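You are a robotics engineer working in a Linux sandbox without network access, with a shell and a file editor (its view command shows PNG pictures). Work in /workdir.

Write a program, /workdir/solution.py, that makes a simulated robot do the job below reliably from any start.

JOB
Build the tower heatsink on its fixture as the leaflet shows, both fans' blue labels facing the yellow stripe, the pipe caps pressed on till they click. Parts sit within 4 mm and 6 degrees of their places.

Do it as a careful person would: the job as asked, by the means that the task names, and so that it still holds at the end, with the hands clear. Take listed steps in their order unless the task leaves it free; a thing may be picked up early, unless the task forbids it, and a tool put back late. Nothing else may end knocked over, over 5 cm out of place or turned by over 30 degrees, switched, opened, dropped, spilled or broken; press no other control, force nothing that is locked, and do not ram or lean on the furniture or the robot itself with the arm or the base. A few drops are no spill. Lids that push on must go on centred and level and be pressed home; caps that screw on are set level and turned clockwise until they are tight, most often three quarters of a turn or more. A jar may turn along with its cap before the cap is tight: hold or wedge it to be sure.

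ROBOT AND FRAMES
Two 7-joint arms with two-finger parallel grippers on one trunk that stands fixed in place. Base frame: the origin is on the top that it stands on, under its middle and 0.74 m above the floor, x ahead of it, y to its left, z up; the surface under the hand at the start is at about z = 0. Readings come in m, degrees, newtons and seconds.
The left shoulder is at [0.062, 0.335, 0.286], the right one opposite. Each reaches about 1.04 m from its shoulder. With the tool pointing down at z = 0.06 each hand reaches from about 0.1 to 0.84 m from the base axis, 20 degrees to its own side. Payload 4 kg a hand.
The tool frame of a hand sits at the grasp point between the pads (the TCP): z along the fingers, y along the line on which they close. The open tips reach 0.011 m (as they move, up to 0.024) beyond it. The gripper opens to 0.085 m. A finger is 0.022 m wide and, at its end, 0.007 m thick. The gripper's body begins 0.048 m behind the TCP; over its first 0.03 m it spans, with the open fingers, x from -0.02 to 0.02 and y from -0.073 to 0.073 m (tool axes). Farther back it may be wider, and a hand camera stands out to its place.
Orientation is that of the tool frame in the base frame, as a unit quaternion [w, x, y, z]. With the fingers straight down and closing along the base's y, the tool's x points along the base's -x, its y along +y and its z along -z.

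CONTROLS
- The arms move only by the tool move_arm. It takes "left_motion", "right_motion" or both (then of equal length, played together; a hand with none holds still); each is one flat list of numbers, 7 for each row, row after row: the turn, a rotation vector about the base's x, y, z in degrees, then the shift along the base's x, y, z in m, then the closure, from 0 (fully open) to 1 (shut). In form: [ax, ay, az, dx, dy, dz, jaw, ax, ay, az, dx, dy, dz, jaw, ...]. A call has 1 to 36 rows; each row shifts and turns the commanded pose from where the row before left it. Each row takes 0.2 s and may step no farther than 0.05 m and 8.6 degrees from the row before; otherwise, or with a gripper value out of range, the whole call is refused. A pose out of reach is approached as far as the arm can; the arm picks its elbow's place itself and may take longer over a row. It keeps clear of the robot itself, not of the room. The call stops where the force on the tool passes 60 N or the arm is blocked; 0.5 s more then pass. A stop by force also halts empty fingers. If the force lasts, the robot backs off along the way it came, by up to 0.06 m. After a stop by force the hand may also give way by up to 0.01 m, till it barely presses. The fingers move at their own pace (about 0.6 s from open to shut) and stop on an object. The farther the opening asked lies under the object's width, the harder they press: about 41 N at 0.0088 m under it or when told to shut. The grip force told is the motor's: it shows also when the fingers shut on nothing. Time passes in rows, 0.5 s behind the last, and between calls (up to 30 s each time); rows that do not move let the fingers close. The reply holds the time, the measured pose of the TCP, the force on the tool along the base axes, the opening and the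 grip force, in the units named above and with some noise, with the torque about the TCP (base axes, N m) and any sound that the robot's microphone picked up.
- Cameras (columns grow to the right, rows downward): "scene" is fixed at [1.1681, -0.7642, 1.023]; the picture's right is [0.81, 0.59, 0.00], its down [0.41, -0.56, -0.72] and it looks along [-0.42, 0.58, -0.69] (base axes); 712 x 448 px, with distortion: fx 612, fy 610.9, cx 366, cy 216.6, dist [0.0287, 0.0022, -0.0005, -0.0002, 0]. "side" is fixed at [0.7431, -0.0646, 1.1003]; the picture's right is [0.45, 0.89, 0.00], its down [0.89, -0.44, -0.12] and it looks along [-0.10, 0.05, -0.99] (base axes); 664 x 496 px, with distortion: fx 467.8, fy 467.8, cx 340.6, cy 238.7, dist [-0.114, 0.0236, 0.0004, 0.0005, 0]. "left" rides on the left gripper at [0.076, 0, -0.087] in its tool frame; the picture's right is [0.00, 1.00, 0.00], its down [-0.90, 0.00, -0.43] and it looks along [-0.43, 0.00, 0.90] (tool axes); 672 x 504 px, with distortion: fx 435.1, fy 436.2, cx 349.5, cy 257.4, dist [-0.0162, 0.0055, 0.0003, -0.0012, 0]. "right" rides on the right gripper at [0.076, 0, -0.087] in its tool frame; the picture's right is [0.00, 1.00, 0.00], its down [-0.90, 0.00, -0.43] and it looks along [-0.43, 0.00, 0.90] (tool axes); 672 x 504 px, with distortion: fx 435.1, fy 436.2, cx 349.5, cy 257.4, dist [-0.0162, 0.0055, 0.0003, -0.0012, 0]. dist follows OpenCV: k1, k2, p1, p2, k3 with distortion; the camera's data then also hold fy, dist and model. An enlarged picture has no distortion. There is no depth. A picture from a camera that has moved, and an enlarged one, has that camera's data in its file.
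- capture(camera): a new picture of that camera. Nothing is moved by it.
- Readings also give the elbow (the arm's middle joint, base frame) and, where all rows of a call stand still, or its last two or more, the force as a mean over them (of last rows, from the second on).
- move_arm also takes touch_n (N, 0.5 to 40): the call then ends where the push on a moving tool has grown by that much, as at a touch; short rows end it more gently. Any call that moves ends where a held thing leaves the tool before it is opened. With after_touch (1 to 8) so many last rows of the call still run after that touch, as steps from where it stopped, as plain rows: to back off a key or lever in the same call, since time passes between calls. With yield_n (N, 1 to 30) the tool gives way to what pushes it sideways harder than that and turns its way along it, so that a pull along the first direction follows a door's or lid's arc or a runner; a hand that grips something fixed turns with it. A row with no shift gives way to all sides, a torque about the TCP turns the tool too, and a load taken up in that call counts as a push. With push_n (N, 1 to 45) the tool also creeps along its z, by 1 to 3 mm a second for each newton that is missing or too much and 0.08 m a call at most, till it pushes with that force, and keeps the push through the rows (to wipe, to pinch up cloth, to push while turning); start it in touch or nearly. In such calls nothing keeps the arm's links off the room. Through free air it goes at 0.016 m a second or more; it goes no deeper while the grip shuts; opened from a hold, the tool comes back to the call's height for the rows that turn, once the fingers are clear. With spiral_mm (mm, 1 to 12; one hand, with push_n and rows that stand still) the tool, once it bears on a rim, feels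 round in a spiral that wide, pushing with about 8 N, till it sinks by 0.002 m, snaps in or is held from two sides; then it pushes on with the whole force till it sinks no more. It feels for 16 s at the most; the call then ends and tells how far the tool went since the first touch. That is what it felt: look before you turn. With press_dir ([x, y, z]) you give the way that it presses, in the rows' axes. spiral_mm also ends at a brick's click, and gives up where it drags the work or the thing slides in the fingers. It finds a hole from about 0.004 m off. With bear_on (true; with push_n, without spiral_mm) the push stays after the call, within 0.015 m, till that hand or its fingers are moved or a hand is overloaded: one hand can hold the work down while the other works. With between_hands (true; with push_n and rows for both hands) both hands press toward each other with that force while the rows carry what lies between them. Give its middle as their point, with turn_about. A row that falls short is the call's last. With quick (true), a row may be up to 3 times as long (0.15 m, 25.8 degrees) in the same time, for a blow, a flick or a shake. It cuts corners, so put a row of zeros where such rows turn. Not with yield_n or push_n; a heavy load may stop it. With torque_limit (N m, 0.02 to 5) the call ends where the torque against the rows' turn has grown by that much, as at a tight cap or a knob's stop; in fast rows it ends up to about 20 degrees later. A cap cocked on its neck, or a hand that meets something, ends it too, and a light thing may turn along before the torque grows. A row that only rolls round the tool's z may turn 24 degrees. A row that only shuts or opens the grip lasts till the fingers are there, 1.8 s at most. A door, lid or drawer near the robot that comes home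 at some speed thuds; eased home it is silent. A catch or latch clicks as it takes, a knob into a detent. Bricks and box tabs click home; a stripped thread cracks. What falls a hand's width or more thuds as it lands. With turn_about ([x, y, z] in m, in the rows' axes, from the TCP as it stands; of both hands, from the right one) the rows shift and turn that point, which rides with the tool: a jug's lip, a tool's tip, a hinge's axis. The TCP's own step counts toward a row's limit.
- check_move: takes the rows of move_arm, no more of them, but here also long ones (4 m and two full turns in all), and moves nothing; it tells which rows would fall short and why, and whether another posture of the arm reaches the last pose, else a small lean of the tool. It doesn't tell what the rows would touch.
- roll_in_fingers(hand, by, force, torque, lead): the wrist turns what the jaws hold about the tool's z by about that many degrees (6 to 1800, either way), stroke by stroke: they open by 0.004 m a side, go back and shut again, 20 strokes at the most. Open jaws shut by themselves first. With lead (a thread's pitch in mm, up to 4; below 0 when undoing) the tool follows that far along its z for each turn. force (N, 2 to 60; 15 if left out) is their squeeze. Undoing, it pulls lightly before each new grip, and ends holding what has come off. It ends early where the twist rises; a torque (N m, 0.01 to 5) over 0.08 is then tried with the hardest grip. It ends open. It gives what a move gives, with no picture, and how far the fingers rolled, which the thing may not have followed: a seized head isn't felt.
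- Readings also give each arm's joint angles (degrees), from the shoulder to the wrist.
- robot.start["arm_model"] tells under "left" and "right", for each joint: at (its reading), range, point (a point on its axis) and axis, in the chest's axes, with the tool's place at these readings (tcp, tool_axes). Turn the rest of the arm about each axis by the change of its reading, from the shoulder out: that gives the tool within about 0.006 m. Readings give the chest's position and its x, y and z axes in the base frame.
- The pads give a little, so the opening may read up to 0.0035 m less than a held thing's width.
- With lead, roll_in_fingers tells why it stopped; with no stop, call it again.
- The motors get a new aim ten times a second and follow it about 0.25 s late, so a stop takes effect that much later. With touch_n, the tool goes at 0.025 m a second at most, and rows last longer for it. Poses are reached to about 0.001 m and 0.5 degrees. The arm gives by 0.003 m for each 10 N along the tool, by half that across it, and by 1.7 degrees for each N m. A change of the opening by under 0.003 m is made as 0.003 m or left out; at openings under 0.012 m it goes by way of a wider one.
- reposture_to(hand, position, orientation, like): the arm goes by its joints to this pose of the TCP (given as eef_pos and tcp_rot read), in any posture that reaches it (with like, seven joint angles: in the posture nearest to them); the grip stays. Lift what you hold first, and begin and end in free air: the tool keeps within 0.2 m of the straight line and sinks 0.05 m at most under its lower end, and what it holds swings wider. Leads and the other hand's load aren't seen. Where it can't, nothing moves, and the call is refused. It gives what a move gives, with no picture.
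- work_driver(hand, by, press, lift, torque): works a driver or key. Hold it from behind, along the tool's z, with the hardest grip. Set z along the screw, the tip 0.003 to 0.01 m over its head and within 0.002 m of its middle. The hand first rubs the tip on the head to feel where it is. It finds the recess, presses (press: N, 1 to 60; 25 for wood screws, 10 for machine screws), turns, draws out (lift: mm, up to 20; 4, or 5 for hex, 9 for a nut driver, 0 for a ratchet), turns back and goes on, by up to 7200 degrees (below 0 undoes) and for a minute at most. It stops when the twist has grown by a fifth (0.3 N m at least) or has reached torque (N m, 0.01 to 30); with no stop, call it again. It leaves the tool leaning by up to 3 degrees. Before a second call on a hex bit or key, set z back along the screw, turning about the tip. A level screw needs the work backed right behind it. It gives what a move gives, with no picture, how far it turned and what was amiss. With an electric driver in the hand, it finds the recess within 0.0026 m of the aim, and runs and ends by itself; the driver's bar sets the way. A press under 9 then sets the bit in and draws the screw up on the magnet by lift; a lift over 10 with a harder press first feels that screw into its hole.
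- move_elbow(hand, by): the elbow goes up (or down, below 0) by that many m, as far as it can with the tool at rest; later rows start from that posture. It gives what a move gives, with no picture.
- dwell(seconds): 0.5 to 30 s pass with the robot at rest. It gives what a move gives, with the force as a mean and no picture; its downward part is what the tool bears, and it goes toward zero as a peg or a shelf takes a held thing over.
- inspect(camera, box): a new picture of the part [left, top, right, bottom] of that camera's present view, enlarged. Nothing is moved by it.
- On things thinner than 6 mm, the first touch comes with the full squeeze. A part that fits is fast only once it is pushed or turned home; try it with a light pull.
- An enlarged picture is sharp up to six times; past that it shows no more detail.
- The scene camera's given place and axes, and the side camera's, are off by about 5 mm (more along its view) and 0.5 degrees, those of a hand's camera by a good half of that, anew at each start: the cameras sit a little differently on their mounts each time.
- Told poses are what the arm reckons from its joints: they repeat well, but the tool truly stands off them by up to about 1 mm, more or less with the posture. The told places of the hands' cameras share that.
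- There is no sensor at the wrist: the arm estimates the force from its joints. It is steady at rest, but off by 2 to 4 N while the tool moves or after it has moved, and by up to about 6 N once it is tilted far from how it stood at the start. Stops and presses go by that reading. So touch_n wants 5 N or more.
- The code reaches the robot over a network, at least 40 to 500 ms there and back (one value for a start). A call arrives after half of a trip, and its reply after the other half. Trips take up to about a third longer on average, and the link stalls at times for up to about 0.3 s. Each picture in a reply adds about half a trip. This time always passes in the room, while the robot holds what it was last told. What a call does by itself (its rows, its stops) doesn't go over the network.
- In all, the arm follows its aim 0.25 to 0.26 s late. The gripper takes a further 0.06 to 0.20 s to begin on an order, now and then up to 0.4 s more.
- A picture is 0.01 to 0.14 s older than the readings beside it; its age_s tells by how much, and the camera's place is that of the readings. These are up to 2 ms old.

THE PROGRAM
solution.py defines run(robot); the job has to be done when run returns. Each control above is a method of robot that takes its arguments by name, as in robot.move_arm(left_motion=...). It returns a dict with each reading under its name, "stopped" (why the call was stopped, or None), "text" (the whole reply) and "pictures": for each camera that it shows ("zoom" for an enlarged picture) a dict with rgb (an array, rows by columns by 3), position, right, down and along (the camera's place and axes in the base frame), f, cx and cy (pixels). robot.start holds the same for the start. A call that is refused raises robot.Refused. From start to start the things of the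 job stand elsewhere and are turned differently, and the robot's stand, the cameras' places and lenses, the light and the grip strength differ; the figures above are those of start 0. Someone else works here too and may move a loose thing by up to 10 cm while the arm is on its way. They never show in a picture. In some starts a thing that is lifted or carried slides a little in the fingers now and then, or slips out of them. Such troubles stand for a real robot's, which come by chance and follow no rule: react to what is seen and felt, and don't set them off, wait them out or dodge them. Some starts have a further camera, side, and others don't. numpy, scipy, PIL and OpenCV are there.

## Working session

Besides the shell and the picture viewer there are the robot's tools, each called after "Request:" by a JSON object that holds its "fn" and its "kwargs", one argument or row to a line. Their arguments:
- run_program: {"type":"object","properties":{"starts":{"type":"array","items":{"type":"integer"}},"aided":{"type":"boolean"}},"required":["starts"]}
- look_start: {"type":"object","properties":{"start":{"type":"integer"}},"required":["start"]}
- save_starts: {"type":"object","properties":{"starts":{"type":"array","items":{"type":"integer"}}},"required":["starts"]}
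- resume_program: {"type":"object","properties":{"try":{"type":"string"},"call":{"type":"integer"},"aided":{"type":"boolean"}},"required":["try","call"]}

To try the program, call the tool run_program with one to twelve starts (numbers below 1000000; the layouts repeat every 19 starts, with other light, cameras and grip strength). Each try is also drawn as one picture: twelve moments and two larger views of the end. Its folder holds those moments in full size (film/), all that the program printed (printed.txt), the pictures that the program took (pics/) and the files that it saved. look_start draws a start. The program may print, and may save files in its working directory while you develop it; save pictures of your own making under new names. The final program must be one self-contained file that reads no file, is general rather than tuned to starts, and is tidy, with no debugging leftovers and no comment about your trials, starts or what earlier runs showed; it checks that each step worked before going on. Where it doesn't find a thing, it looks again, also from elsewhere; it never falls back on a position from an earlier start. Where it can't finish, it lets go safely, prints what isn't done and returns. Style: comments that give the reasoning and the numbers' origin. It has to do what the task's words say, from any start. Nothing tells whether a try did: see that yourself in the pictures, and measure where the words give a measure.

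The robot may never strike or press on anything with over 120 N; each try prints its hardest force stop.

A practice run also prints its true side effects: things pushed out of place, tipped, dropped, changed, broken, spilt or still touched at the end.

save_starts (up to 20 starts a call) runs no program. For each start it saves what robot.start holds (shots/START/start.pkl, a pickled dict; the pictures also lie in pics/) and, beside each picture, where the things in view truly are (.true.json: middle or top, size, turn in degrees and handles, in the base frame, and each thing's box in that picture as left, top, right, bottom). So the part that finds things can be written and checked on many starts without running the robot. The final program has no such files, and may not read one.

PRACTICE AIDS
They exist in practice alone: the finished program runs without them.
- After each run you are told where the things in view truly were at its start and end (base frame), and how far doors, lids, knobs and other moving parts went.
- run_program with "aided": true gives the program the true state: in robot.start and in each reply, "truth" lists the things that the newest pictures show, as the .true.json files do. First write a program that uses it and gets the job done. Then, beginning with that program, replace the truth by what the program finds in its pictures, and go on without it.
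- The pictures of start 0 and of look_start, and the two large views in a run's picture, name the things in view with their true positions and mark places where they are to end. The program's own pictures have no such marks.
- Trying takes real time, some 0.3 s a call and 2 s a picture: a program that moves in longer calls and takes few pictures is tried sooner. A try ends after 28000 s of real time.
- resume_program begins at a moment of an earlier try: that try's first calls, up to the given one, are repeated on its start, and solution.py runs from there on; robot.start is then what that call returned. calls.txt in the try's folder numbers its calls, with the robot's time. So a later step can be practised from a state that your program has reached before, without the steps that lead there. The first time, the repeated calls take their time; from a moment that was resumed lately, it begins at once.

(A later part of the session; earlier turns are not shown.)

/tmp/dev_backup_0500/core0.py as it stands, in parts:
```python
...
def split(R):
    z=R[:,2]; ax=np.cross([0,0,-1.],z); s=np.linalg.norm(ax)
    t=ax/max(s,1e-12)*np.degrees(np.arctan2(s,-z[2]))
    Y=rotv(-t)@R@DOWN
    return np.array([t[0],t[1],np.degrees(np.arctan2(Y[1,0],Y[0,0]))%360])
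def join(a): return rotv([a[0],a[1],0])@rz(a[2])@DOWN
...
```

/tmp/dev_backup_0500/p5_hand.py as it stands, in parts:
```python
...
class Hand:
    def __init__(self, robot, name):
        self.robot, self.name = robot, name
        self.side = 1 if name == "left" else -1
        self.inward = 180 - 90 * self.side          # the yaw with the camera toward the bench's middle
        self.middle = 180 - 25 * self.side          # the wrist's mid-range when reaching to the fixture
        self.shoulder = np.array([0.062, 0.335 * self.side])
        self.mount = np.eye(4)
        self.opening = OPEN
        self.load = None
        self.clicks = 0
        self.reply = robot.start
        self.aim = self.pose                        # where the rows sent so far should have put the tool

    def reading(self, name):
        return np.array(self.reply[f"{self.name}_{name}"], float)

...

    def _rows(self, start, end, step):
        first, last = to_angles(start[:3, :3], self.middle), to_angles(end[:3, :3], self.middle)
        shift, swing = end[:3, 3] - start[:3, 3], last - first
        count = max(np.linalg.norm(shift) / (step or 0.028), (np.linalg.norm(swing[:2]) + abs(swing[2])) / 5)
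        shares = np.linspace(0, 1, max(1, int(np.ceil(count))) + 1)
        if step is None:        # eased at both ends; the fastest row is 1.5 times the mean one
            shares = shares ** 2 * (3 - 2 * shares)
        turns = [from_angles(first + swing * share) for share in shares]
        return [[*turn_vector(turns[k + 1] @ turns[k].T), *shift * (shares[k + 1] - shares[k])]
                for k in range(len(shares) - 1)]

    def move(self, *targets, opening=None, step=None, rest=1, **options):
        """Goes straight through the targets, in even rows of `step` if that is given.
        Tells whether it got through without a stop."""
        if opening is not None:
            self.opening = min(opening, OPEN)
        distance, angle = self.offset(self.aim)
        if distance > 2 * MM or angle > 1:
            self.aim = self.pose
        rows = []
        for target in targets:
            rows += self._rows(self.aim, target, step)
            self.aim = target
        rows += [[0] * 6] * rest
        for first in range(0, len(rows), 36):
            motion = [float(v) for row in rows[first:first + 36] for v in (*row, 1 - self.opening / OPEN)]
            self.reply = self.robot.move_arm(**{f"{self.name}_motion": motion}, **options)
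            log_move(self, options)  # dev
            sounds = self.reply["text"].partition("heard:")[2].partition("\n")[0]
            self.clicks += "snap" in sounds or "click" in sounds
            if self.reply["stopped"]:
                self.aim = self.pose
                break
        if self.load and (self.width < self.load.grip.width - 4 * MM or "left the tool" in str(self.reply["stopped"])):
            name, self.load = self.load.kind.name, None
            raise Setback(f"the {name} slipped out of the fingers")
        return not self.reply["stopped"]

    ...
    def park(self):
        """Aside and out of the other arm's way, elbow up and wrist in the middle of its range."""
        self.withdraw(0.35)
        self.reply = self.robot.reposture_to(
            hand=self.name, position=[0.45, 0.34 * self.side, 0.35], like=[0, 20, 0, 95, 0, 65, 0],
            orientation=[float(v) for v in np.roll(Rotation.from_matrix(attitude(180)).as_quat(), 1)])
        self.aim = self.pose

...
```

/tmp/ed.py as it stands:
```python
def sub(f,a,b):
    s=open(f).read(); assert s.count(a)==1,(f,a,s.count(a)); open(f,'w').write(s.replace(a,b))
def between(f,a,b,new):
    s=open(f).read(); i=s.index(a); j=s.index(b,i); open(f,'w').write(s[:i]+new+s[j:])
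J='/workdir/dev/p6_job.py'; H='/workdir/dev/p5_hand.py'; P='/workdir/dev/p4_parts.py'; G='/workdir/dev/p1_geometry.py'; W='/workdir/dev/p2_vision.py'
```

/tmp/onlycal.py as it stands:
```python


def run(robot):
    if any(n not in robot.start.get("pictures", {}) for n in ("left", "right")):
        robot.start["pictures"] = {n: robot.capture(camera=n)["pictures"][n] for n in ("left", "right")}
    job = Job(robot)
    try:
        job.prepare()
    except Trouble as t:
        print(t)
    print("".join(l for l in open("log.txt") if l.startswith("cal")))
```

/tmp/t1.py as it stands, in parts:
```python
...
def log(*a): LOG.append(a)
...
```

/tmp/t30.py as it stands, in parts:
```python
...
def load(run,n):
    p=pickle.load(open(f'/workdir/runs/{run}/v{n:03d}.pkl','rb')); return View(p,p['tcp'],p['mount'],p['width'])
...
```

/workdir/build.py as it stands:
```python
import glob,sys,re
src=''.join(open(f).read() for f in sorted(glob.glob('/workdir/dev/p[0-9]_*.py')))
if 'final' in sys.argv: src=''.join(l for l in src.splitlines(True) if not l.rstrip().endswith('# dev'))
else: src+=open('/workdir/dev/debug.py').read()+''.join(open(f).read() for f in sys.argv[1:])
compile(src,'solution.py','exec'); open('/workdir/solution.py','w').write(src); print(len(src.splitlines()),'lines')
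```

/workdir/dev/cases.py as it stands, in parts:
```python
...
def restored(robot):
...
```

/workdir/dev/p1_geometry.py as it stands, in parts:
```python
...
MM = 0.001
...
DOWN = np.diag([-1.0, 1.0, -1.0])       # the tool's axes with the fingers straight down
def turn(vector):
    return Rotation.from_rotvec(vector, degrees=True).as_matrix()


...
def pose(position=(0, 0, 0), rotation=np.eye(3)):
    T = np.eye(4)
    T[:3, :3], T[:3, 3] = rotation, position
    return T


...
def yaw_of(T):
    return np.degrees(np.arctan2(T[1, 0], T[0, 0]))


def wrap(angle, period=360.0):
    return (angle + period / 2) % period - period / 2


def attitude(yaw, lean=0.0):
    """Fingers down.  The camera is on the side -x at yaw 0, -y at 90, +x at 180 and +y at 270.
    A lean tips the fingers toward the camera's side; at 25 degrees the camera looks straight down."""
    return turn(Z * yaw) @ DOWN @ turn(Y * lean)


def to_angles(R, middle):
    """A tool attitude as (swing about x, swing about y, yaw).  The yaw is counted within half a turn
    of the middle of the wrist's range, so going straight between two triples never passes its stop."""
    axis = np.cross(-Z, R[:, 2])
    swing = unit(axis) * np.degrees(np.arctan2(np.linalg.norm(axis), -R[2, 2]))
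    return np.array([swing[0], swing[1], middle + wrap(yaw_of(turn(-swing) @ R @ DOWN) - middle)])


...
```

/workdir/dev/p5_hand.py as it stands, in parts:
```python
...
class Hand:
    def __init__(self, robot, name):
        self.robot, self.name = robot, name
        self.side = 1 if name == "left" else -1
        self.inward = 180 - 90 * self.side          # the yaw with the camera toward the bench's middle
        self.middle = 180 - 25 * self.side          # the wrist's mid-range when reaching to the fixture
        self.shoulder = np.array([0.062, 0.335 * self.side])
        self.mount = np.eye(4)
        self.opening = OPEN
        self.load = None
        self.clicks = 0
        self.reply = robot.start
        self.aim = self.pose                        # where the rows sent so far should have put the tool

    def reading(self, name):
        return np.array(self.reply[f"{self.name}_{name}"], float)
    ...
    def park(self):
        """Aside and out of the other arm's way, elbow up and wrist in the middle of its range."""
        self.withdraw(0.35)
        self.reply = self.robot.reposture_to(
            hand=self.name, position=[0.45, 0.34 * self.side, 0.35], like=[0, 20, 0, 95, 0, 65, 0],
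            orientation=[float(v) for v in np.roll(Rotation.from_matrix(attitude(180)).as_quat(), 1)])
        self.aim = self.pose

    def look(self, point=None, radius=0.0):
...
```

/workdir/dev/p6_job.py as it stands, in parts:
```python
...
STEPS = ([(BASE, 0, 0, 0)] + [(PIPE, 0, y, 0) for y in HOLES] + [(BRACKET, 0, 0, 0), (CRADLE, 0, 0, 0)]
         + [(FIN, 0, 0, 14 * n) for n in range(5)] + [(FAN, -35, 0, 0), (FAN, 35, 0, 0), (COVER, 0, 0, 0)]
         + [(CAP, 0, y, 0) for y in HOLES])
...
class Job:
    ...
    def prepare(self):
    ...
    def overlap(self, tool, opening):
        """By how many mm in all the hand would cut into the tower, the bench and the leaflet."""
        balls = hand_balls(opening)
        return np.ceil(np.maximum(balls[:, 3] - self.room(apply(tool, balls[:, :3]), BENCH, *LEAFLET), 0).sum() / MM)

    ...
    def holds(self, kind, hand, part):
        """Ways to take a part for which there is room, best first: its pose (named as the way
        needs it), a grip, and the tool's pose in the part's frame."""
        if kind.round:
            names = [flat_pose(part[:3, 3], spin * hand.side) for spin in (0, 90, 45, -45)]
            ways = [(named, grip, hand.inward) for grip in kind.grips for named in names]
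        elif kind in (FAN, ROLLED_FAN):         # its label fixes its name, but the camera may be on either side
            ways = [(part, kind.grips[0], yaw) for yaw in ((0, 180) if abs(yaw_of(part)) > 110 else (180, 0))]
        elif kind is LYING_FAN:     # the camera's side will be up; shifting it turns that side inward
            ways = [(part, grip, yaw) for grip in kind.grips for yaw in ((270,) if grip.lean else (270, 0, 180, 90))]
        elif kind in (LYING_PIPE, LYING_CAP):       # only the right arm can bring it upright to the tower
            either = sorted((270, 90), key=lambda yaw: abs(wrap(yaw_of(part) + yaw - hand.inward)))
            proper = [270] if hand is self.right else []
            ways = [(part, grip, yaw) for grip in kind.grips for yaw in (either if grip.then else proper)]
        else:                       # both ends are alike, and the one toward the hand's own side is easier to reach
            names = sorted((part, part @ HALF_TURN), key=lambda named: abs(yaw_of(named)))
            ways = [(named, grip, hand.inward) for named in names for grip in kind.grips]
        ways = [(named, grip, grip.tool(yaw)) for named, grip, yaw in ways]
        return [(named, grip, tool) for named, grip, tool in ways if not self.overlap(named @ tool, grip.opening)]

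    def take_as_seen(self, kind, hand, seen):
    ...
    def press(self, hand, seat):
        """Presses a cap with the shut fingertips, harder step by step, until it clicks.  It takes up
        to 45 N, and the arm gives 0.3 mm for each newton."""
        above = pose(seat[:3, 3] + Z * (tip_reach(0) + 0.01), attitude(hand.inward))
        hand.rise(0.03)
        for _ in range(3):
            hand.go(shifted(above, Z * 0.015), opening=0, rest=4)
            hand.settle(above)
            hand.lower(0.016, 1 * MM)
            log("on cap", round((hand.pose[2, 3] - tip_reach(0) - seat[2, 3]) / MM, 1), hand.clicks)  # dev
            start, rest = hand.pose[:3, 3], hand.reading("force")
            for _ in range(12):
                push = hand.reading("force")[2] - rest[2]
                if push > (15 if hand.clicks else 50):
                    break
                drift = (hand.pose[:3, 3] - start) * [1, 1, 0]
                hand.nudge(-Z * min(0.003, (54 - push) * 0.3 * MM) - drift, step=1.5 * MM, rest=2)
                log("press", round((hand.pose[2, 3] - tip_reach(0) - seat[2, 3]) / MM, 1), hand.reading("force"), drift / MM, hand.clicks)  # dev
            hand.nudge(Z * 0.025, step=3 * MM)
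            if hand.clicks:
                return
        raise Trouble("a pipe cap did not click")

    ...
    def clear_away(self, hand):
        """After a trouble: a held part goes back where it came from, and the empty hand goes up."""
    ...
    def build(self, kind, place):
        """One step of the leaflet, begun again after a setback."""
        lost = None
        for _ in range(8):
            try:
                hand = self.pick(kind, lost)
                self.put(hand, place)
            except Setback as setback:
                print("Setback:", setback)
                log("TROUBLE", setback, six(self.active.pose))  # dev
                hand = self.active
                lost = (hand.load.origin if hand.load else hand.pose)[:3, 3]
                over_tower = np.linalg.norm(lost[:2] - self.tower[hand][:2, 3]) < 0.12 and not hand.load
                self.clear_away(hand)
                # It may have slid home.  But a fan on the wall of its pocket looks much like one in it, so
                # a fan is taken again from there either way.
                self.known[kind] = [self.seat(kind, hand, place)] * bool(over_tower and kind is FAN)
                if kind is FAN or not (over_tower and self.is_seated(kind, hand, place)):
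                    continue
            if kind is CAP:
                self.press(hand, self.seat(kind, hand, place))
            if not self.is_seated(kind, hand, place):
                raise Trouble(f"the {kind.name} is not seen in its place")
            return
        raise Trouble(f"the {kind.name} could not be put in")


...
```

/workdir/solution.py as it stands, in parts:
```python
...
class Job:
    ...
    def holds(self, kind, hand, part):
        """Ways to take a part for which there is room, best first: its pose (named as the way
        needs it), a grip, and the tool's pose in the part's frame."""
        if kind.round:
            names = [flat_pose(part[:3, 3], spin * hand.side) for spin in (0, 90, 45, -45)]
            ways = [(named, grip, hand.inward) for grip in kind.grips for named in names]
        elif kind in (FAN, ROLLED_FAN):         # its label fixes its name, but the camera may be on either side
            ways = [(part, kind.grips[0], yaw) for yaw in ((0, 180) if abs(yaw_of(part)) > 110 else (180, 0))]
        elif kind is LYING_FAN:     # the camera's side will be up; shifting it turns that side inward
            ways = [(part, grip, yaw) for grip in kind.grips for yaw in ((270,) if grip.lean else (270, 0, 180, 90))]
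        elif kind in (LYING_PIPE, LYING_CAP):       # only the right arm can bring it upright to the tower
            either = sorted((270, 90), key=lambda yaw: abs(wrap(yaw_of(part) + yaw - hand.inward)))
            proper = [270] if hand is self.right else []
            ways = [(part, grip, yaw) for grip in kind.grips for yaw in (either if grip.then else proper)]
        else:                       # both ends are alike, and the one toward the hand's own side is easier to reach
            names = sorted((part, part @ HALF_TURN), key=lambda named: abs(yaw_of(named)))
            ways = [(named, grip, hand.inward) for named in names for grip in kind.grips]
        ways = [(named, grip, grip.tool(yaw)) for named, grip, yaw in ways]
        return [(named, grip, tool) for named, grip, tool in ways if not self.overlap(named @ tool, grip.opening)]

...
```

View /tmp/o.png

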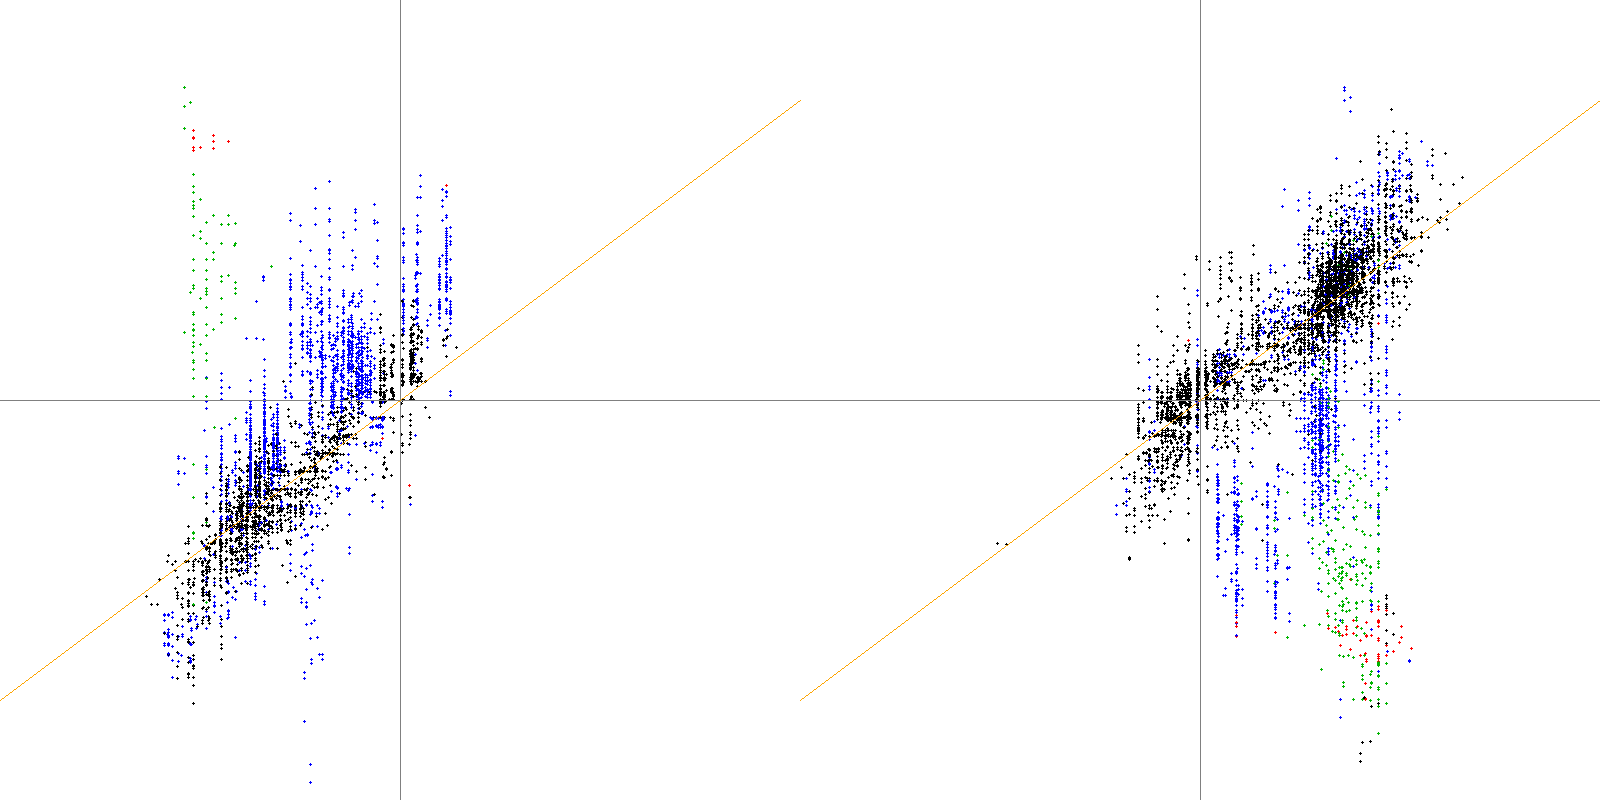

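```bash
cd /workdir && cp -r dev /tmp/dev_backup_1000 && python3 - <<'EOF'
exec(open('/tmp/ed.py').read())
sub(H,'''        self.middle = 180 - 25 * self.side          # the wrist's mid-range when reaching to the fixture
''','')
between(H,'''    def _rows(self, start, end, step):''','''        count = max(''','''    def middle(self, target):
        """The yaw at which the wrist is in mid-range there: the camera is on the side away from the shoulder."""
        ahead, aside = target[:2, 3] - self.shoulder
        return 180 + np.degrees(np.arctan2(aside, ahead))

    def strained(self, target):
        """Whether the wrist would be within 20 degrees of its stop, which is at 175."""
        return abs(to_angles(target[:3, :3], self.middle(target))[2] - self.middle(target)) > 155

    @staticmethod
    def _rows(shift, first, last, step):
        swing = last - first
''')
sub(H,'''        rows = []
        for target in targets:
            rows += self._rows(self.aim, target, step)
            self.aim = target
''','''        rows = []
        first = to_angles(self.aim[:3, :3], self.middle(self.aim) - self.side * self.reading("joint angles")[6])
        for target in targets:
            last = to_angles(target[:3, :3], first[2])
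            if abs(last[2] - first[2]) > 20:        # a larger turn goes round the way that keeps off the wrist's stop
                last = to_angles(target[:3, :3], self.middle(target))
            rows += self._rows(target[:3, 3] - self.aim[:3, 3], first, last, step)
            self.aim, first = target, last
''')
sub(H,'''        for first in range(0, len(rows), 36):
            motion = [float(v) for row in rows[first:first + 36] for''','''        for sent in range(0, len(rows), 36):
            motion = [float(v) for row in rows[sent:sent + 36] for''')
between(G,'''def to_angles(R, middle):''','''    axis = np.cross''','''def to_angles(R, near):
    """A tool attitude as (swing about x, swing about y, yaw), with the yaw within half a turn of `near`."""
''')
sub(G,"middle + wrap(yaw_of(turn(-swing) @ R @ DOWN) - middle)","near + wrap(yaw_of(turn(-swing) @ R @ DOWN) - near)")
sub(J,'''        return [(named, grip, tool) for named, grip, tool in ways if not self.overlap(named @ tool, grip.opening)]
''','''        ways.sort(key=lambda way: hand.strained(way[0] @ way[2]))
        return [(named, grip, tool) for named, grip, tool in ways if not self.overlap(named @ tool, grip.opening)]
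''')
sub(J,"        for _ in range(8):\n            try:","        for _ in range(12):\n            try:")
EOF
sed -n 50,100p dev/p5_hand.py
cat > /tmp/wrist2.py <<'EOF'
exec(open('/tmp/t1.py').read())
import re,collections
s=pickle.load(open('shots/166/start.pkl','rb')); M=s['arm_model']
def fk(m,q):
    R=np.array(m['tool_axes']).T
    for k in range(6,-1,-1): R=turn(np.array(m['axis'][k])*(q[k]-m['at'][k]))@R
    return R
seen=set(); c=collections.Counter(); n=0
for f in glob.glob('runs/0[4-8]*/log.txt'):
    for l in open(f):
        m=re.match(r'\s+mv (\w) \S+ \[(.*?)\].* q \[(.*?)\]',l)
        if not m: continue
        p=np.array(m[2].split(),float); q=np.array(m[3].split(),float); key=(m[1],*np.round(p/25),*np.round(q/8))
        if key in seen: continue
        seen.add(key); side=1 if m[1]=='l' else -1; R=fk(M['left' if side>0 else 'right'],q); n+=1
        mid=180+np.degrees(np.arctan2(p[1]-335*side,p[0]-62))
        old=to_angles(R,180-25*side); new=to_angles(R,mid-side*q[6]); end=to_angles(R,mid)
        if abs(old[2]-new[2])>1 or abs(old[2]-end[2])>1: print(f[5:-8],m[1],p.round(),q,old.round(),new[2].round(),end[2].round(),mid.round())
print(n)
EOF
python3 /tmp/wrist2.py | cut -c1-200 | tail -50; python3 build.py /tmp/onlycal.py; cat /tmp/mkcase.py
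```

```text
        """Distance (m) and angle (degrees) from the measured pose to a target."""
        gap = inverse(self.pose) @ target
        return np.linalg.norm(gap[:3, 3]), np.linalg.norm(turn_vector(gap[:3, :3]))

    def middle(self, target):
        """The yaw at which the wrist is in mid-range there: the camera is on the side away from the shoulder."""
        ahead, aside = target[:2, 3] - self.shoulder
        return 180 + np.degrees(np.arctan2(aside, ahead))

    def strained(self, target):
        """Whether the wrist would be within 20 degrees of its stop, which is at 175."""
        return abs(to_angles(target[:3, :3], self.middle(target))[2] - self.middle(target)) > 155

    @staticmethod
    def _rows(shift, first, last, step):
        swing = last - first
        count = max(np.linalg.norm(shift) / (step or 0.028), (np.linalg.norm(swing[:2]) + abs(swing[2])) / 5)
        shares = np.linspace(0, 1, max(1, int(np.ceil(count))) + 1)
        if step is None:        # eased at both ends; the fastest row is 1.5 times the mean one
            shares = shares ** 2 * (3 - 2 * shares)
        turns = [from_angles(first + swing * share) for share in shares]
        return [[*turn_vector(turns[k + 1] @ turns[k].T), *shift * (shares[k + 1] - shares[k])]
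                for k in range(len(shares) - 1)]

    def move(self, *targets, opening=None, step=None, rest=1, **options):
        """Goes straight through the targets, in even rows of `step` if that is given.
        Tells whether it got through without a stop."""
        if opening is not None:
            self.opening = min(opening, OPEN)
        distance, angle = self.offset(self.aim)
        if distance > 2 * MM or angle > 1:
            self.aim = self.pose
        rows = []
        first = to_angles(self.aim[:3, :3], self.middle(self.aim) - self.side * self.reading("joint angles")[6])
        for target in targets:
            last = to_angles(target[:3, :3], first[2])
            if abs(last[2] - first[2]) > 20:        # a larger turn goes round the way that keeps off the wrist's stop
                last = to_angles(target[:3, :3], self.middle(target))
            rows += self._rows(target[:3, 3] - self.aim[:3, 3], first, last, step)
            self.aim, first = target, last
        rows += [[0] * 6] * rest
        for sent in range(0, len(rows), 36):
            motion = [float(v) for row in rows[sent:sent + 36] for v in (*row, 1 - self.opening / OPEN)]
            self.reply = self.robot.move_arm(**{f"{self.name}_motion": motion}, **options)
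            log_move(self, options)  # dev
            sounds = self.reply["text"].partition("heard:")[2].partition("\n")[0]
            self.clicks += "snap" in sounds or "click" in sounds
            if self.reply["stopped"]:
                self.aim = self.pose
                break
        if self.load and (self.width < self.load.grip.width - 4 * MM or "left the tool" in str(self.reply["stopped"])):
060_start157 r [ 474. -398.  256.] [  39.   33.   78.   96.  -33.   78. -136.] [ -0.  -0. 360.] -0.0 -0.0 171.0
060_start157 r [ 474. -399.  350.] [  40.   28.   81.   83.  -28.   92. -141.] [  0.  -0. 360.] 0.0 0.0 171.0
047_start129 r [ 415. -352.  339.] [115. -38.  76.  96.  37.  94. 140.] [ -0.   0. 360.] 360.0 -0.0 177.0
047_start129 r [ 415. -352.  350.] [115. -38.  75.  94.  36.  96. 141.] [  1.   0. 360.] 360.0 0.0 177.0
043_start109 r [370. -25. 228.] [ -37.   63.  -60.  145. -132.   36.  129.] [ 75. -19. 168.] 528.0 168.0 225.0
043_start109 r [372. -26. 229.] [ -43.   80.  -79.  145. -175.   26.  171.] [ 75. -20. 164.] 524.0 164.0 225.0
043_start109 r [354. -33. 285.] [ -48.   57.  -93.  128. -165.  -17.   52.] [61.  0. 90.] 450.0 90.0 226.0
043_start109 r [354. -33. 108.] [ -36.   73.  -62.  134. -135.    6.   49.] [62.  0. 90.] 450.0 90.0 226.0
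043_start109 r [353. -33.  76.] [ -35.   77.  -58.  133. -138.    8.   57.] [62.  0. 90.] 450.0 90.0 226.0
043_start109 r [353. -69.  94.] [ -44.   78.  -63.  134. -135.   -1.   56.] [62.  1. 91.] 451.0 91.0 222.0
047_start127 r [ 474. -400.  273.] [  30.   23.   56.   94.  -20.   74. -150.] [  0.   0. 360.] 0.0 0.0 171.0
047_start127 r [ 474. -400.  351.] [  30.   20.   57.   83.  -16.   86. -153.] [ -1.   0. 360.] 0.0 0.0 171.0
075_start116 r [ 523. -376.  316.] [  30.   29.   60.   79.  -25.   86. -152.] [  0.   0. 360.] -0.0 -0.0 175.0
075_start116 r [ 522. -377.  351.] [  30.   28.   61.   74.  -24.   91. -153.] [ -0.  -0. 360.] -0.0 -0.0 175.0
047_start134 r [ 485. -400.  264.] [  28.   25.   55.   93.  -21.   73. -149.] [ -0.  -0. 360.] 0.0 0.0 171.0
047_start134 r [ 484. -400.  350.] [  28.   21.   57.   81.  -18.   87. -153.] [  0.  -1. 359.] -1.0 -1.0 171.0
073_start108 r [ 554. -357.  225.] [-32.  38. -49.  82.  27.  73. 170.] [  2.   1. 369.] 369.0 9.0 177.0
073_start108 r [ 554. -357.   53.] [-28.  51. -41.  94.  38.  51. 162.] [  2.   1. 369.] 369.0 9.0 177.0
073_start108 r [ 551. -356.   31.] [-27.  52. -38.  96.  40.  46. 158.] [  1.  -0. 367.] 367.0 7.0 178.0
075_start111 r [ 467. -371.  304.] [  43.   24.   72.   92.  -24.   81. -149.] [  1.  -0. 360.] -0.0 -0.0 175.0
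075_start111 r [ 467. -372.  350.] [  43.   22.   73.   85.  -22.   88. -151.] [  1.  -1. 360.] -0.0 -0.0 175.0
075_start115 l [633. 352. 224.] [-37.  52. -70.  73.  46.  76. 168.] [ -6.  -8. -15.] -15.0 345.0 182.0
075_start115 l [633. 352.  62.] [-36.  62. -61.  85.  56.  57. 161.] [ -6.  -8. -15.] -15.0 345.0 182.0
075_start115 l [633. 352.  63.] [-36.  62. -61.  85.  56.  57. 161.] [ -6.  -8. -15.] -15.0 345.0 182.0
075_start115 l [626. 352.  33.] [-36.  64. -58.  87.  59.  54. 159.] [ -5.  -7. -15.] -15.0 345.0 182.0
055_start145 r [ 287. -590.  329.] [ -31.    5.   20.   98.   -2.   78. -129.] [  1.   0. 360.] -0.0 -0.0 131.0
055_start145 r [ 287. -590.  351.] [ -31.    4.   20.   94.   -2.   82. -129.] [  0.  -1. 360.] -0.0 -0.0 131.0
065_start108 r [ 453. -389.  282.] [  33.   18.   56.   97.  -16.   73. -154.] [  0.  -0. 360.] -0.0 -0.0 172.0
065_start108 r [ 453. -389.  350.] [  34.   16.   57.   87.  -13.   85. -157.] [ -0.   1. 360.] -0.0 -0.0 172.0
040_start3 r [ 516. -358.  250.] [  34.   31.   59.   90.  -27.   75. -151.] [ -0.   0. 360.] 0.0 0.0 177.0
040_start3 r [ 516. -358.  350.] [  33.   27.   61.   76.  -23.   90. -155.] [ -0.   0. 360.] -0.0 -0.0 177.0
047_start130 r [ 476. -350.  296.] [  45.   27.   73.   92.  -26.   81. -149.] [  0.   0. 360.] 0.0 0.0 178.0
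047_start130 r [ 476. -350.  350.] [  45.   25.   74.   84.  -24.   89. -152.] [  0.   0. 360.] 0.0 0.0 178.0
081_start124 r [358. -41. 224.] [ 109.   12.   72.  123.  -17.   31. -175.] [ 13. -19.  32.] 32.0 392.0 225.0
081_start124 r [358. -41.  48.] [  37.   34.  -15.  134.  -55.  -18. -139.] [ 13. -20.  32.] 32.0 392.0 225.0
081_start124 r [359. -41.  48.] [  36.   34.  -15.  134.  -54.  -17. -139.] [ 13. -19.  32.] 32.0 392.0 225.0
081_start124 r [360. -40.  31.] [  34.   38.  -19.  134.  -50.  -22. -142.] [ 13. -20.  33.] 33.0 393.0 225.0
081_start124 r [359. -39.  62.] [  40.   31.  -11.  134.  -59.  -14. -135.] [ 12. -20.  33.] 33.0 393.0 225.0
055_start135 r [ 421. -343.  286.] [119. -43.  78. 103.  42.  89. 134.] [ -0.   0. 361.] 361.0 1.0 179.0
055_start135 r [ 420. -343.  350.] [118. -39.  74.  93.  38.  98. 138.] [ -1.   0. 360.] 360.0 0.0 179.0
10636
1645 lines
import pickle,sys
C=[]
for a in sys.argv[1:]:
    run,call=a.split(':'); d=f'/workdir/runs/{run}/'
    t=[float(l.split()[1]) for l in open(d+'calls.txt') if l.split() and l.split()[0]==call][0]
    S=pickle.load(open(d+'state.pkl','rb')); k=max(i for i,s in enumerate(S) if s['time']<=t+0.01)
    C.append(dict(S[k],time=t,done=k)); print(a,t,'step',k)
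open('/workdir/dev/cases.py','w').write('\nCASES = '+repr(C)+'''
def restored(robot):
    job = Job(robot)
    c = min(CASES, key=lambda c: abs(c["time"] - robot.start["time"]))
    for h in (job.left, job.right):
        h.mount = np.array(c["mounts"][h.name]); job.tower[h] = np.array(c["tower"][h.name])
    if any(n not in robot.start.get("pictures", {}) for n in ("left", "right")):
        robot.start["pictures"] = {n: robot.capture(camera=n)["pictures"][n] for n in ("left", "right")}
    job.done = c["done"]
    job.active = min((job.left, job.right), key=lambda h: -np.linalg.norm(h.pose[:3, 3] - [0.45, 0.34 * h.side, 0.35]))
    return job
''')
```

```bash
cd /workdir && python3 - <<'EOF'
exec(open('/tmp/ed.py').read())
sub(H,'''        rows = []
        first = to_angles(self.aim[:3, :3], self.middle(self.aim) - self.side * self.reading("joint angles")[6])
''','''        rows = []
        twist, bend, roll = self.reading("joint angles")[4:]        # they tell how far round the hand is wound
        first = to_angles(self.aim[:3, :3], self.middle(self.aim) - self.side * (roll + twist * np.cos(np.radians(bend))))
''')
sub(H,'''        first = to_angles(self.aim[:3, :3], self.middle(self.aim) - self.side * (roll + twist * np.cos(np.radians(bend))))
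''','''        wound = self.side * (roll + twist * np.cos(np.radians(bend)))
        first = to_angles(self.aim[:3, :3], self.middle(self.aim) - wound)
''')
sub(H,'''        # they tell how far round the hand is wound''','''        # a straight wrist adds the forearm's twist''')
sub('/tmp/wrist2.py','new=to_angles(R,mid-side*q[6]);','g=mid-side*(q[6]+q[4]*np.cos(np.radians(q[5]))); new=to_angles(R,g); res.append(new[2]-g);')
sub('/tmp/wrist2.py','seen=set();','res=[]; seen=set();')
sub('/tmp/wrist2.py','print(n)','print(n,np.percentile(res,[0,.1,1,50,99,99.9,100]))')
sub('/tmp/wrist2.py','if abs(old[2]-new[2])>1 or abs(old[2]-end[2])>1: print','if abs(old[2]-new[2])>1 and abs(wrap(old[2]))>2: print')
EOF
python3 /tmp/wrist2.py | cut -c1-200 | tail -30
cat > /tmp/onlycal.py <<'EOF'


def run(robot):
    if any(n not in robot.start.get("pictures", {}) for n in ("left", "right")):
        robot.start["pictures"] = {n: robot.capture(camera=n)["pictures"][n] for n in ("left", "right")}
    job = Job(robot)
    job.prepare()
    log("----", "base", 0, 0, job)
    print("".join(l for l in open("log.txt") if l.startswith("cal")))
EOF
python3 build.py /tmp/onlycal.py
```

```text
058_start135 l [355. -41.  58.] [  49.   76.   44.  130. -118.  116.  176.] [-70.  -0.  89.] -271.0 89.0 128.0
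058_start135 l [356. -33.  62.] [  48.   76.   46.  131. -116.  118.  175.] [-70.  -1.  91.] -269.0 91.0 129.0
058_start135 l [356. -41.  59.] [  48.   75.   44.  130. -117.  115.  176.] [-70.  -1.  89.] -271.0 89.0 128.0
058_start135 l [357. -29.  65.] [  48.   75.   47.  131. -114.  117.  175.] [-69.   1.  90.] -270.0 90.0 129.0
058_start135 l [357. -31.  64.] [  48.   76.   46.  131. -116.  118.  176.] [-70.  -1.  90.] -270.0 90.0 129.0
075_start115 l [355. -43.  60.] [  49.   75.   43.  131. -118.  116.  176.] [-71.  -0.  90.] -270.0 90.0 128.0
078_start112 l [355.  23.  53.] [  49.   76.   59.  134. -107.  117.  176.] [-59.   0.  89.] -271.0 89.0 133.0
078_start112 l [358.  29.  58.] [  48.   76.   60.  134. -105.  118.  175.] [-59.   1.  90.] -270.0 90.0 134.0
081_start119 l [354. -42.  58.] [  49.   76.   44.  130. -117.  117.  175.] [-71.   1.  90.] -270.0 90.0 128.0
10636 [-179.92 -168.59  -81.18    0.86   33.67   71.09  177.96]
1645 lines
```

Request:
{"fn": "resume_program", "kwargs": {
  "try": "088_start160",
  "call": 1
}}

```text
start 160: the program ran to its end; ended at 115 s after 48 calls; force stops 0; side effects: none; picture: runs/091_start160/film.png
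truly, at the start (base frame, m): base block middle [0.585, -0.245, 0.018], turned 90.0 degrees; spring bracket middle [0.51, -0.245, 0.021], turned 90.0 degrees; fan cradle middle [0.395, -0.24, 0.021], turned 90.0 degrees; tower fan middle [0.57, 0.31, 0.046], turned 90.0 degrees; tower fan middle [0.485, 0.31, 0.046], turned 90.0 degrees; fin pack middle [0.581, 0.15, 0.013], turned 90.0 degrees; fin pack middle [0.507, 0.15, 0.013], turned 90.0 degrees; fin pack middle [0.433, 0.15, 0.013], turned 90.0 degrees; fin pack middle [0.359, 0.149, 0.013], turned 90.0 degrees; fin pack middle [0.385, 0.31, 0.013], turned 90.0 degrees; top cover middle [0.41, -0.4, 0.015], turned 90.0 degrees; short heat pipe middle [0.52, -0.46, 0.082], turned 90.0 degrees; short heat pipe middle [0.52, -0.42, 0.082], turned 90.0 degrees; short heat pipe middle [0.52, -0.38, 0.082], turned 90.0 degrees; short heat pipe middle [0.52, -0.34, 0.082], turned 90.0 degrees; pipe cap middle [0.585, -0.46, 0.017], turned 90.0 degrees
truly, at the end (base frame, m): base block middle [0.585, -0.245, 0.018], turned 90.0 degrees; spring bracket middle [0.51, -0.245, 0.021], turned 90.0 degrees; fan cradle middle [0.395, -0.24, 0.021], turned 90.0 degrees; tower fan middle [0.57, 0.31, 0.046], turned 90.0 degrees; tower fan middle [0.485, 0.31, 0.046], turned 90.0 degrees; fin pack middle [0.581, 0.15, 0.013], turned 90.0 degrees; fin pack middle [0.507, 0.15, 0.013], turned 90.0 degrees; fin pack middle [0.433, 0.15, 0.013], turned 90.0 degrees; fin pack middle [0.359, 0.149, 0.013], turned 90.0 degrees; fin pack middle [0.385, 0.31, 0.013], turned 90.0 degrees; top cover middle [0.41, -0.4, 0.015], turned 90.0 degrees; short heat pipe middle [0.52, -0.46, 0.082], turned 90.0 degrees; short heat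 pipe middle [0.52, -0.42, 0.082], turned 90.0 degrees; short heat pipe middle [0.52, -0.38, 0.082], turned 90.0 degrees; short heat pipe middle [0.52, -0.34, 0.082], turned 90.0 degrees; pipe cap middle [0.585, -0.46, 0.017], turned 90.0 degrees
cal left 6 [ 1.3  1.4 -1.9  0.1  0.2 -0.1] [500.2 -49.7  18.3   0.    0.    0. ] 0.065
cal right 6 [ 3.2  2.8 -0.3 -0.2  0.1 -0.2] [500.  -49.9  18.1   0.    0.    0. ] 0.053
```

```bash
cd /workdir && python3 - <<'EOF'
exec(open('/tmp/ed.py').read())
between(H,'''        twist, bend, roll = ''','''        for target in targets:''','''        first = to_angles(self.aim[:3, :3], self.yaw)
''')
sub(H,'''                self.aim = self.pose
                break
''','''                self.aim = self.pose
                break
        self.yaw = to_angles(self.pose[:3, :3], (self.yaw + first[2]) / 2)[2]       # it may have stopped on the way
''')
sub(H,'''        self.aim = self.pose                        # where the rows sent so far should have put the tool
''','''        self.aim = self.pose                        # where the rows sent so far should have put the tool
        self.yaw = 180                              # the tool's, counted on from the parked pose as the wrist winds
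''')
sub(H,'''np.roll(Rotation.from_matrix(attitude(180)).as_quat(), 1)])
        self.aim = self.pose
''','''np.roll(Rotation.from_matrix(attitude(180)).as_quat(), 1)])
        self.aim, self.yaw = self.pose, 180
''')
import pickle
S=pickle.load(open('/workdir/runs/091_start160/state.pkl','rb'))[0]
s=open('/workdir/dev/cases.py').read()
i=s.index('\ndef restored')
open('/workdir/dev/cases.py','w').write('\nCASES = '+repr([dict(S,time=1027.3,done=13),dict(S,time=809,done=12)])+s[i:])
EOF
cat > /tmp/fans.py <<'EOF'


def run(robot):
    job = restored(robot)
    job.active = job.left
    try:
        for kind, *place in STEPS[job.done:14]:
            log("----", kind.name, place, job.active.reply["time"], job)
            job.build(kind, np.array(place) * MM)
            job.done += 1
    except Trouble as t:
        log("FAILED", t); print("FAILED", t)
    job.clear_away(job.active); job.active.park()
EOF
sed -n '395,414p' runs/088_start160/calls.txt | tr '\n' ';'; python3 build.py dev/cases.py /tmp/fans.py
```

```text
395 995.5 s move_arm;396 997.4 s move_arm;397 999.1 s move_arm;398 1005.6 s move_arm;399 1005.9 s inspect;400 1007.6 s move_arm;401 1008.8 s move_arm;402 1013.1 s move_arm;403 1014.4 s move_arm;404 1015.5 s move_arm;405 1017.6 s move_arm;406 1018.8 s move_arm;407 1022.0 s move_arm;408 1023.7 s move_arm;409 1025.6 s move_arm;410 1027.1 s move_arm;411 1027.3 s inspect;412 1031.3 s move_arm;413 1031.5 s capture;414 1037.8 s move_arm;1661 lines
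```

Request:
{"fn": "resume_program", "kwargs": {
  "try": "088_start160",
  "call": 411
}}

```text
start 160: the program ran to its end; ended at 1519 s after 175 calls; force stops 0; side effects: none; picture: runs/092_start160/film.png
truly, at the start (base frame, m): base block middle [0.585, -0.245, 0.018], turned 90.0 degrees; spring bracket middle [0.51, -0.245, 0.021], turned 90.0 degrees; fan cradle middle [0.395, -0.24, 0.021], turned 90.0 degrees; tower fan middle [0.57, 0.31, 0.046], turned 90.0 degrees; tower fan middle [0.485, 0.31, 0.046], turned 90.0 degrees; fin pack middle [0.581, 0.15, 0.013], turned 90.0 degrees; fin pack middle [0.507, 0.15, 0.013], turned 90.0 degrees; fin pack middle [0.433, 0.15, 0.013], turned 90.0 degrees; fin pack middle [0.359, 0.149, 0.013], turned 90.0 degrees; fin pack middle [0.385, 0.31, 0.013], turned 90.0 degrees; top cover middle [0.41, -0.4, 0.015], turned 90.0 degrees; short heat pipe middle [0.52, -0.46, 0.082], turned 90.0 degrees; short heat pipe middle [0.52, -0.42, 0.082], turned 90.0 degrees; short heat pipe middle [0.52, -0.38, 0.082], turned 90.0 degrees; short heat pipe middle [0.52, -0.34, 0.082], turned 90.0 degrees; pipe cap middle [0.585, -0.46, 0.017], turned 90.0 degrees
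truly, at the end (base frame, m): base block middle [0.5, -0.05, 0.03], turned 90.0 degrees; spring bracket middle [0.5, -0.05, 0.049], turned 90.0 degrees; fan cradle middle [0.501, -0.05, 0.06], turned 90.0 degrees; tower fan middle [0.466, -0.05, 0.102], turned 90.0 degrees; tower fan middle [0.536, -0.05, 0.102], turned 90.0 degrees; fin pack middle [0.501, -0.05, 0.121], turned 90.0 degrees; fin pack middle [0.501, -0.05, 0.079], turned 90.0 degrees; fin pack middle [0.501, -0.05, 0.107], turned 90.0 degrees; fin pack middle [0.501, -0.05, 0.135], turned 90.0 degrees; fin pack middle [0.501, -0.05, 0.093], turned 90.0 degrees; top cover middle [0.41, -0.4, 0.015], turned 90.0 degrees; short heat pipe middle [0.501, -0.083, 0.098], turned 103.0 degrees; short heat pipe middle [0.501, -0.061, 0.098], turned 101.0 degrees; short heat pipe middle [0.501, -0.017, 0.098], turned 114.0 degrees; short heat pipe middle [0.501, -0.039, 0.098], turned 101.0 degrees; pipe cap middle [0.585, -0.46, 0.017], turned 90.0 degrees
Setback: the fan had to be set down for a better grip
Setback: the fan slipped out of the fingers
Setback: the fan had to be set down for a better grip
Setback: the fan had to be set down for a better grip
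```

```bash
cd /workdir && grep -v "^survey\|^sift" runs/092_start160/log.txt | cut -c1-190 | awk '/^TROUBLE/{t++} {if ($0 !~ /^      mv/ || t==1) print}' | head -90
```

```text
---- fan [35, 0, 0] 1027.3
askew fan True [434.4 324.2  31.   -0.   -0.   70.3] 3 [434.  322.1  36.6  -3.8  -6.1  68.9] q 0.90/0.71 #9
top side [434.  322.1  36.6  -3.8  -6.1  68.9]
close fan [433.9 321.7  37.   -3.9  -6.2  68.9] q 0.89/0.75 #10
TROUBLE the fan had to be set down for a better grip [ 353.9  -50.2   69.9  127.2 -127.4   -0. ]
      mv l 1118.6 [353.8 -49.6 249.7] d [-0.1  0.6 -0.3] F [-0.9 -0.1 -2. ] w 85.1 q [49 26 -4 84  2 70 36]  
      mv l 1120.1 [353.8 -49.5 249.4] d [-0.1  0.7 -0.6] F [-0.9  0.  -2. ] w 85.1 q [49 26 -4 84  2 70 36]  
      mv l 1126.5 [325.9 -48.4 338.2] d [-0.   1.8 -0.4] F [ 0.2  0.8 -2.2] w 85.1 q [ 82  13  15  91  21  67 -74]  
      mv l 1132.3 [325.9 -46.6 337.9] d [ 0.   1.8 -0.3] F [-0.3  1.  -1.5] w 85.1 q [ 82  13  15  92  22  67 -74]  
      mv l 1141.0 [326.  -45.1 337.8] d [ 0.1  1.5 -0.1] F [-0.1  1.3 -1.8] w 85.1 q [ 82  13  15  92  22  67 -74]  
      mv l 1147.3 [353.9 -98.2 234.8] d [ 0.3  1.9 -0.1] F [-1.5  1.5 -1.9] w 85.1 q [51 30 -6 80  1 68 34]  
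      mv l 1153.0 [404.7 -47.6 234.2] d [-0.1  1.3 -0.7] F [-0.9  0.3 -1.2] w 85.1 q [ 59  29  16  82  -6  68 -42]  
      mv l 1158.6 [353.5   3.8 234.7] d [-0.1  1.6 -0.2] F [-0.9  0.6 -1.9] w 85.1 q [  76   26   39   92  -14   70 -124]  
askew fan True [353.6 -48.9  30.6   0.    0.   -0.2] 3 [353.7 -49.7  24.7  -0.1   0.1  -0. ] q 0.91/0.79 #22
top side [353.7 -49.7  25.3  -0.    0.2  90. ]
      mv l 1170.9 [354.  -31.8 227. ] d [ 0.3 17.9  2. ] F [-1.4  1.1 -1.6] w 85.1 q [47 26 -6 88  3 66 46]  
      mv l 1176.0 [353.9 -48.3 223.6] d [ 0.2  1.4 -1.4] F [-1.   1.2 -2. ] w 85.1 q [ 36  30 -24  86  13  68 117]  
      mv l 1184.0 [353.6 -47.9  52.5] d [-0.1  1.8 -0.9] F [-1.1  0.4 -0.7] w 85.1 q [ 40  43 -19  98  19  42 112] {'touch_n': 10} 
      mv l 1184.9 [353.8 -48.   52.9] d [ 0.1  1.7 -0.5] F [-1.   0.4 -0.8] w 85.1 q [ 40  43 -19  98  19  42 112] {'touch_n': 10} 
close fan [353.5 -50.1  25.   -0.    0.1  89.9] q 0.89/0.75 #23
      mv l 1186.7 [353.8 -48.   52.8] d [ 0.2  2.  -0.3] F [-1.   0.3 -0.7] w 85.1 q [ 40  43 -19  98  19  42 112]  
      mv l 1188.0 [353.6 -49.5  52.9] d [ 0.   0.5 -0.2] F [-1.3  1.1 -0.7] w 85.1 q [ 40  43 -19  98  19  43 112]  
      mv l 1190.5 [353.5 -50.   25. ] d [-0.   0.1 -1.1] F [-1.7  1.8 -0.6] w 85.1 q [ 41  46 -18  98  21  39 110] {'touch_n': 9} 
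      mv l 1192.2 [353.5 -50.4  26. ] d [-0.  -0.3 -0.1] F [-2.   1.2  1.6] w 80.1 q [ 41  46 -18  98  21  39 110]  
      mv l 1194.1 [354.1 -49.8  55.9] d [ 0.6  0.3 -0.2] F [-1.   0.2 -0.9] w 54.3 q [ 40  43 -20  98  20  43 111]  ['stopped in row 5 (left hand): the held thing left the tool; the commande
TROUBLE the fan slipped out of the fingers [ 354.1  -49.8   55.9   -0.2 -179.8   -0.2]
askew fan True [354.9 -51.   30.6   0.   -0.   -0.2] 3 [354.3 -51.5  24.8   0.1   0.1  -0.3] q 0.90/0.75 #34
top side [354.3 -51.5  25.3   0.1   0.   89.7]
close fan [354.2 -52.   25.    0.1  -0.   89.7] q 0.89/0.75 #35
TROUBLE the fan had to be set down for a better grip [ 354.8  -50.4   65.1  127.5 -127.1   -0.2]
askew fan True [355.3 -49.6  30.2   0.   -0.    0. ] 3 [355.1 -50.1  25.    0.1   0.    0.2] q 0.89/0.71 #45
top side [ 355.1  -50.1   25.3   -0.     0.2 -179.8]
close fan [ 354.9  -50.5   24.9   -0.     0.1 -179.8] q 0.82/0.50 #46
TROUBLE the fan had to be set down for a better grip [354.5  -1.3  72.5  84.  -83.6  58.9]
askew fan False [355.4 -49.9  85.5  -0.1   0.1  90.2] 3 [354.8 -49.7  79.6  -0.   -0.1  90.4] q 0.92/0.79 #50
label [354.8 -49.7  80.3  -0.   -0.1  90.4] False
close fan [354.5 -50.2  79.7  -0.   -0.1  90.4] q 0.91/1.00 #53
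held fan [-0.2 -0.3  0.5  0.1 -0.2  0.1] q 0.93/0.94 #54
entry False 7.1 [-1.2  1.8 -2.8]
seat True -0.5 [-0.6  0.4 -0.7] [ 0.9 -0.4 -0.5 -0.1  0.1 -0. ]
seated fan [ 0.2 -0.5  0.3 -0.  -0.   0. ] q 0.65/0.60 #55
```

```bash
cd /workdir && python3 - <<'EOF'
exec(open('/tmp/ed.py').read())
sub(J,"(270, 0, 180, 90)","(270, 90, 0, 180)")
EOF
python3 build.py final && awk 'length>120{print FILENAME": "FNR}' solution.py; cp solution.py old/final_093.py; diff old/final_088.py solution.py
```

```text
1584 lines
77,79c77,78
< def to_angles(R, middle):
<     """A tool attitude as (swing about x, swing about y, yaw).  The yaw is counted within half a turn
<     of the middle of the wrist's range, so going straight between two triples never passes its stop."""
---
> def to_angles(R, near):
>     """A tool attitude as (swing about x, swing about y, yaw), with the yaw within half a turn of `near`."""
82c81
<     return np.array([swing[0], swing[1], middle + wrap(yaw_of(turn(-swing) @ R @ DOWN) - middle)])
---
>     return np.array([swing[0], swing[1], near + wrap(yaw_of(turn(-swing) @ R @ DOWN) - near)])
486,488c485,490
<     grey = view.rgb.mean(-1)
<     darkness = ndimage.gaussian_filter(ndimage.grey_closing(grey, size=int(3 * radius) | 1) - grey, radius / 2)
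<     poses = variations(guess, guess, x=(9, 0.5), y=(9, 0.5), z=(6, 3), rz=(2, 0.5))
---
>     # How much darker a spot is than everything on a ring round it.  That leaves out edges and shadows.
>     grey, reach = ndimage.gaussian_filter(view.rgb.mean(-1), radius / 3), int(2 * radius) + 1
>     around = np.abs(np.hypot(*np.mgrid[-reach:reach + 1, -reach:reach + 1]) - 1.9 * radius) < 0.5
>     darkness = np.maximum(ndimage.minimum_filter(grey, footprint=around) - grey, 0)
>     # The camera's error is in the guess, and it adds to that once more when the hand is turned round.
>     poses = variations(guess, guess, x=(21, 0.6), y=(21, 0.6), z=(6, 3), rz=(2, 1))
891d892
<         self.middle = 180 - 25 * self.side          # the wrist's mid-range when reaching to the fixture
898a900
>         self.yaw = 180                              # the tool's, counted on from the parked pose as the wrist winds
916,918c918,929
<     def _rows(self, start, end, step):
<         first, last = to_angles(start[:3, :3], self.middle), to_angles(end[:3, :3], self.middle)
<         shift, swing = end[:3, 3] - start[:3, 3], last - first
---
>     def middle(self, target):
>         """The yaw at which the wrist is in mid-range there: the camera is on the side away from the shoulder."""
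>         ahead, aside = target[:2, 3] - self.shoulder
>         return 180 + np.degrees(np.arctan2(aside, ahead))
> 
>     def strained(self, target):
>         """Whether the wrist would be within 20 degrees of its stop, which is at 175."""
>         return abs(to_angles(target[:3, :3], self.middle(target))[2] - self.middle(target)) > 155
> 
>     @staticmethod
>     def _rows(shift, first, last, step):
>         swing = last - first
935a947
>         first = to_angles(self.aim[:3, :3], self.yaw)
937,938c949,953
<             rows += self._rows(self.aim, target, step)
<             self.aim = target
---
>             last = to_angles(target[:3, :3], first[2])
>             if abs(last[2] - first[2]) > 20:        # a larger turn goes round the way that keeps off the wrist's stop
>                 last = to_angles(target[:3, :3], self.middle(target))
>             rows += self._rows(target[:3, 3] - self.aim[:3, 3], first, last, step)
>             self.aim, first = target, last
940,941c955,956
<         for first in range(0, len(rows), 36):
<             motion = [float(v) for row in rows[first:first + 36] for v in (*row, 1 - self.opening / OPEN)]
---
>         for sent in range(0, len(rows), 36):
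>             motion = [float(v) for row in rows[sent:sent + 36] for v in (*row, 1 - self.opening / OPEN)]
947a963
>         self.yaw = to_angles(self.pose[:3, :3], (self.yaw + first[2]) / 2)[2]       # it may have stopped on the way
1034c1050
<         self.aim = self.pose
---
>         self.aim, self.yaw = self.pose, 180
1262c1278
<             ways = [(part, grip, yaw) for grip in kind.grips for yaw in ((270,) if grip.lean else (270, 0, 180, 90))]
---
>             ways = [(part, grip, yaw) for grip in kind.grips for yaw in ((270,) if grip.lean else (270, 90, 0, 180))]
1270a1287
>         ways.sort(key=lambda way: hand.strained(way[0] @ way[2]))
1529c1546
<         for _ in range(8):
---
>         for _ in range(12):
```

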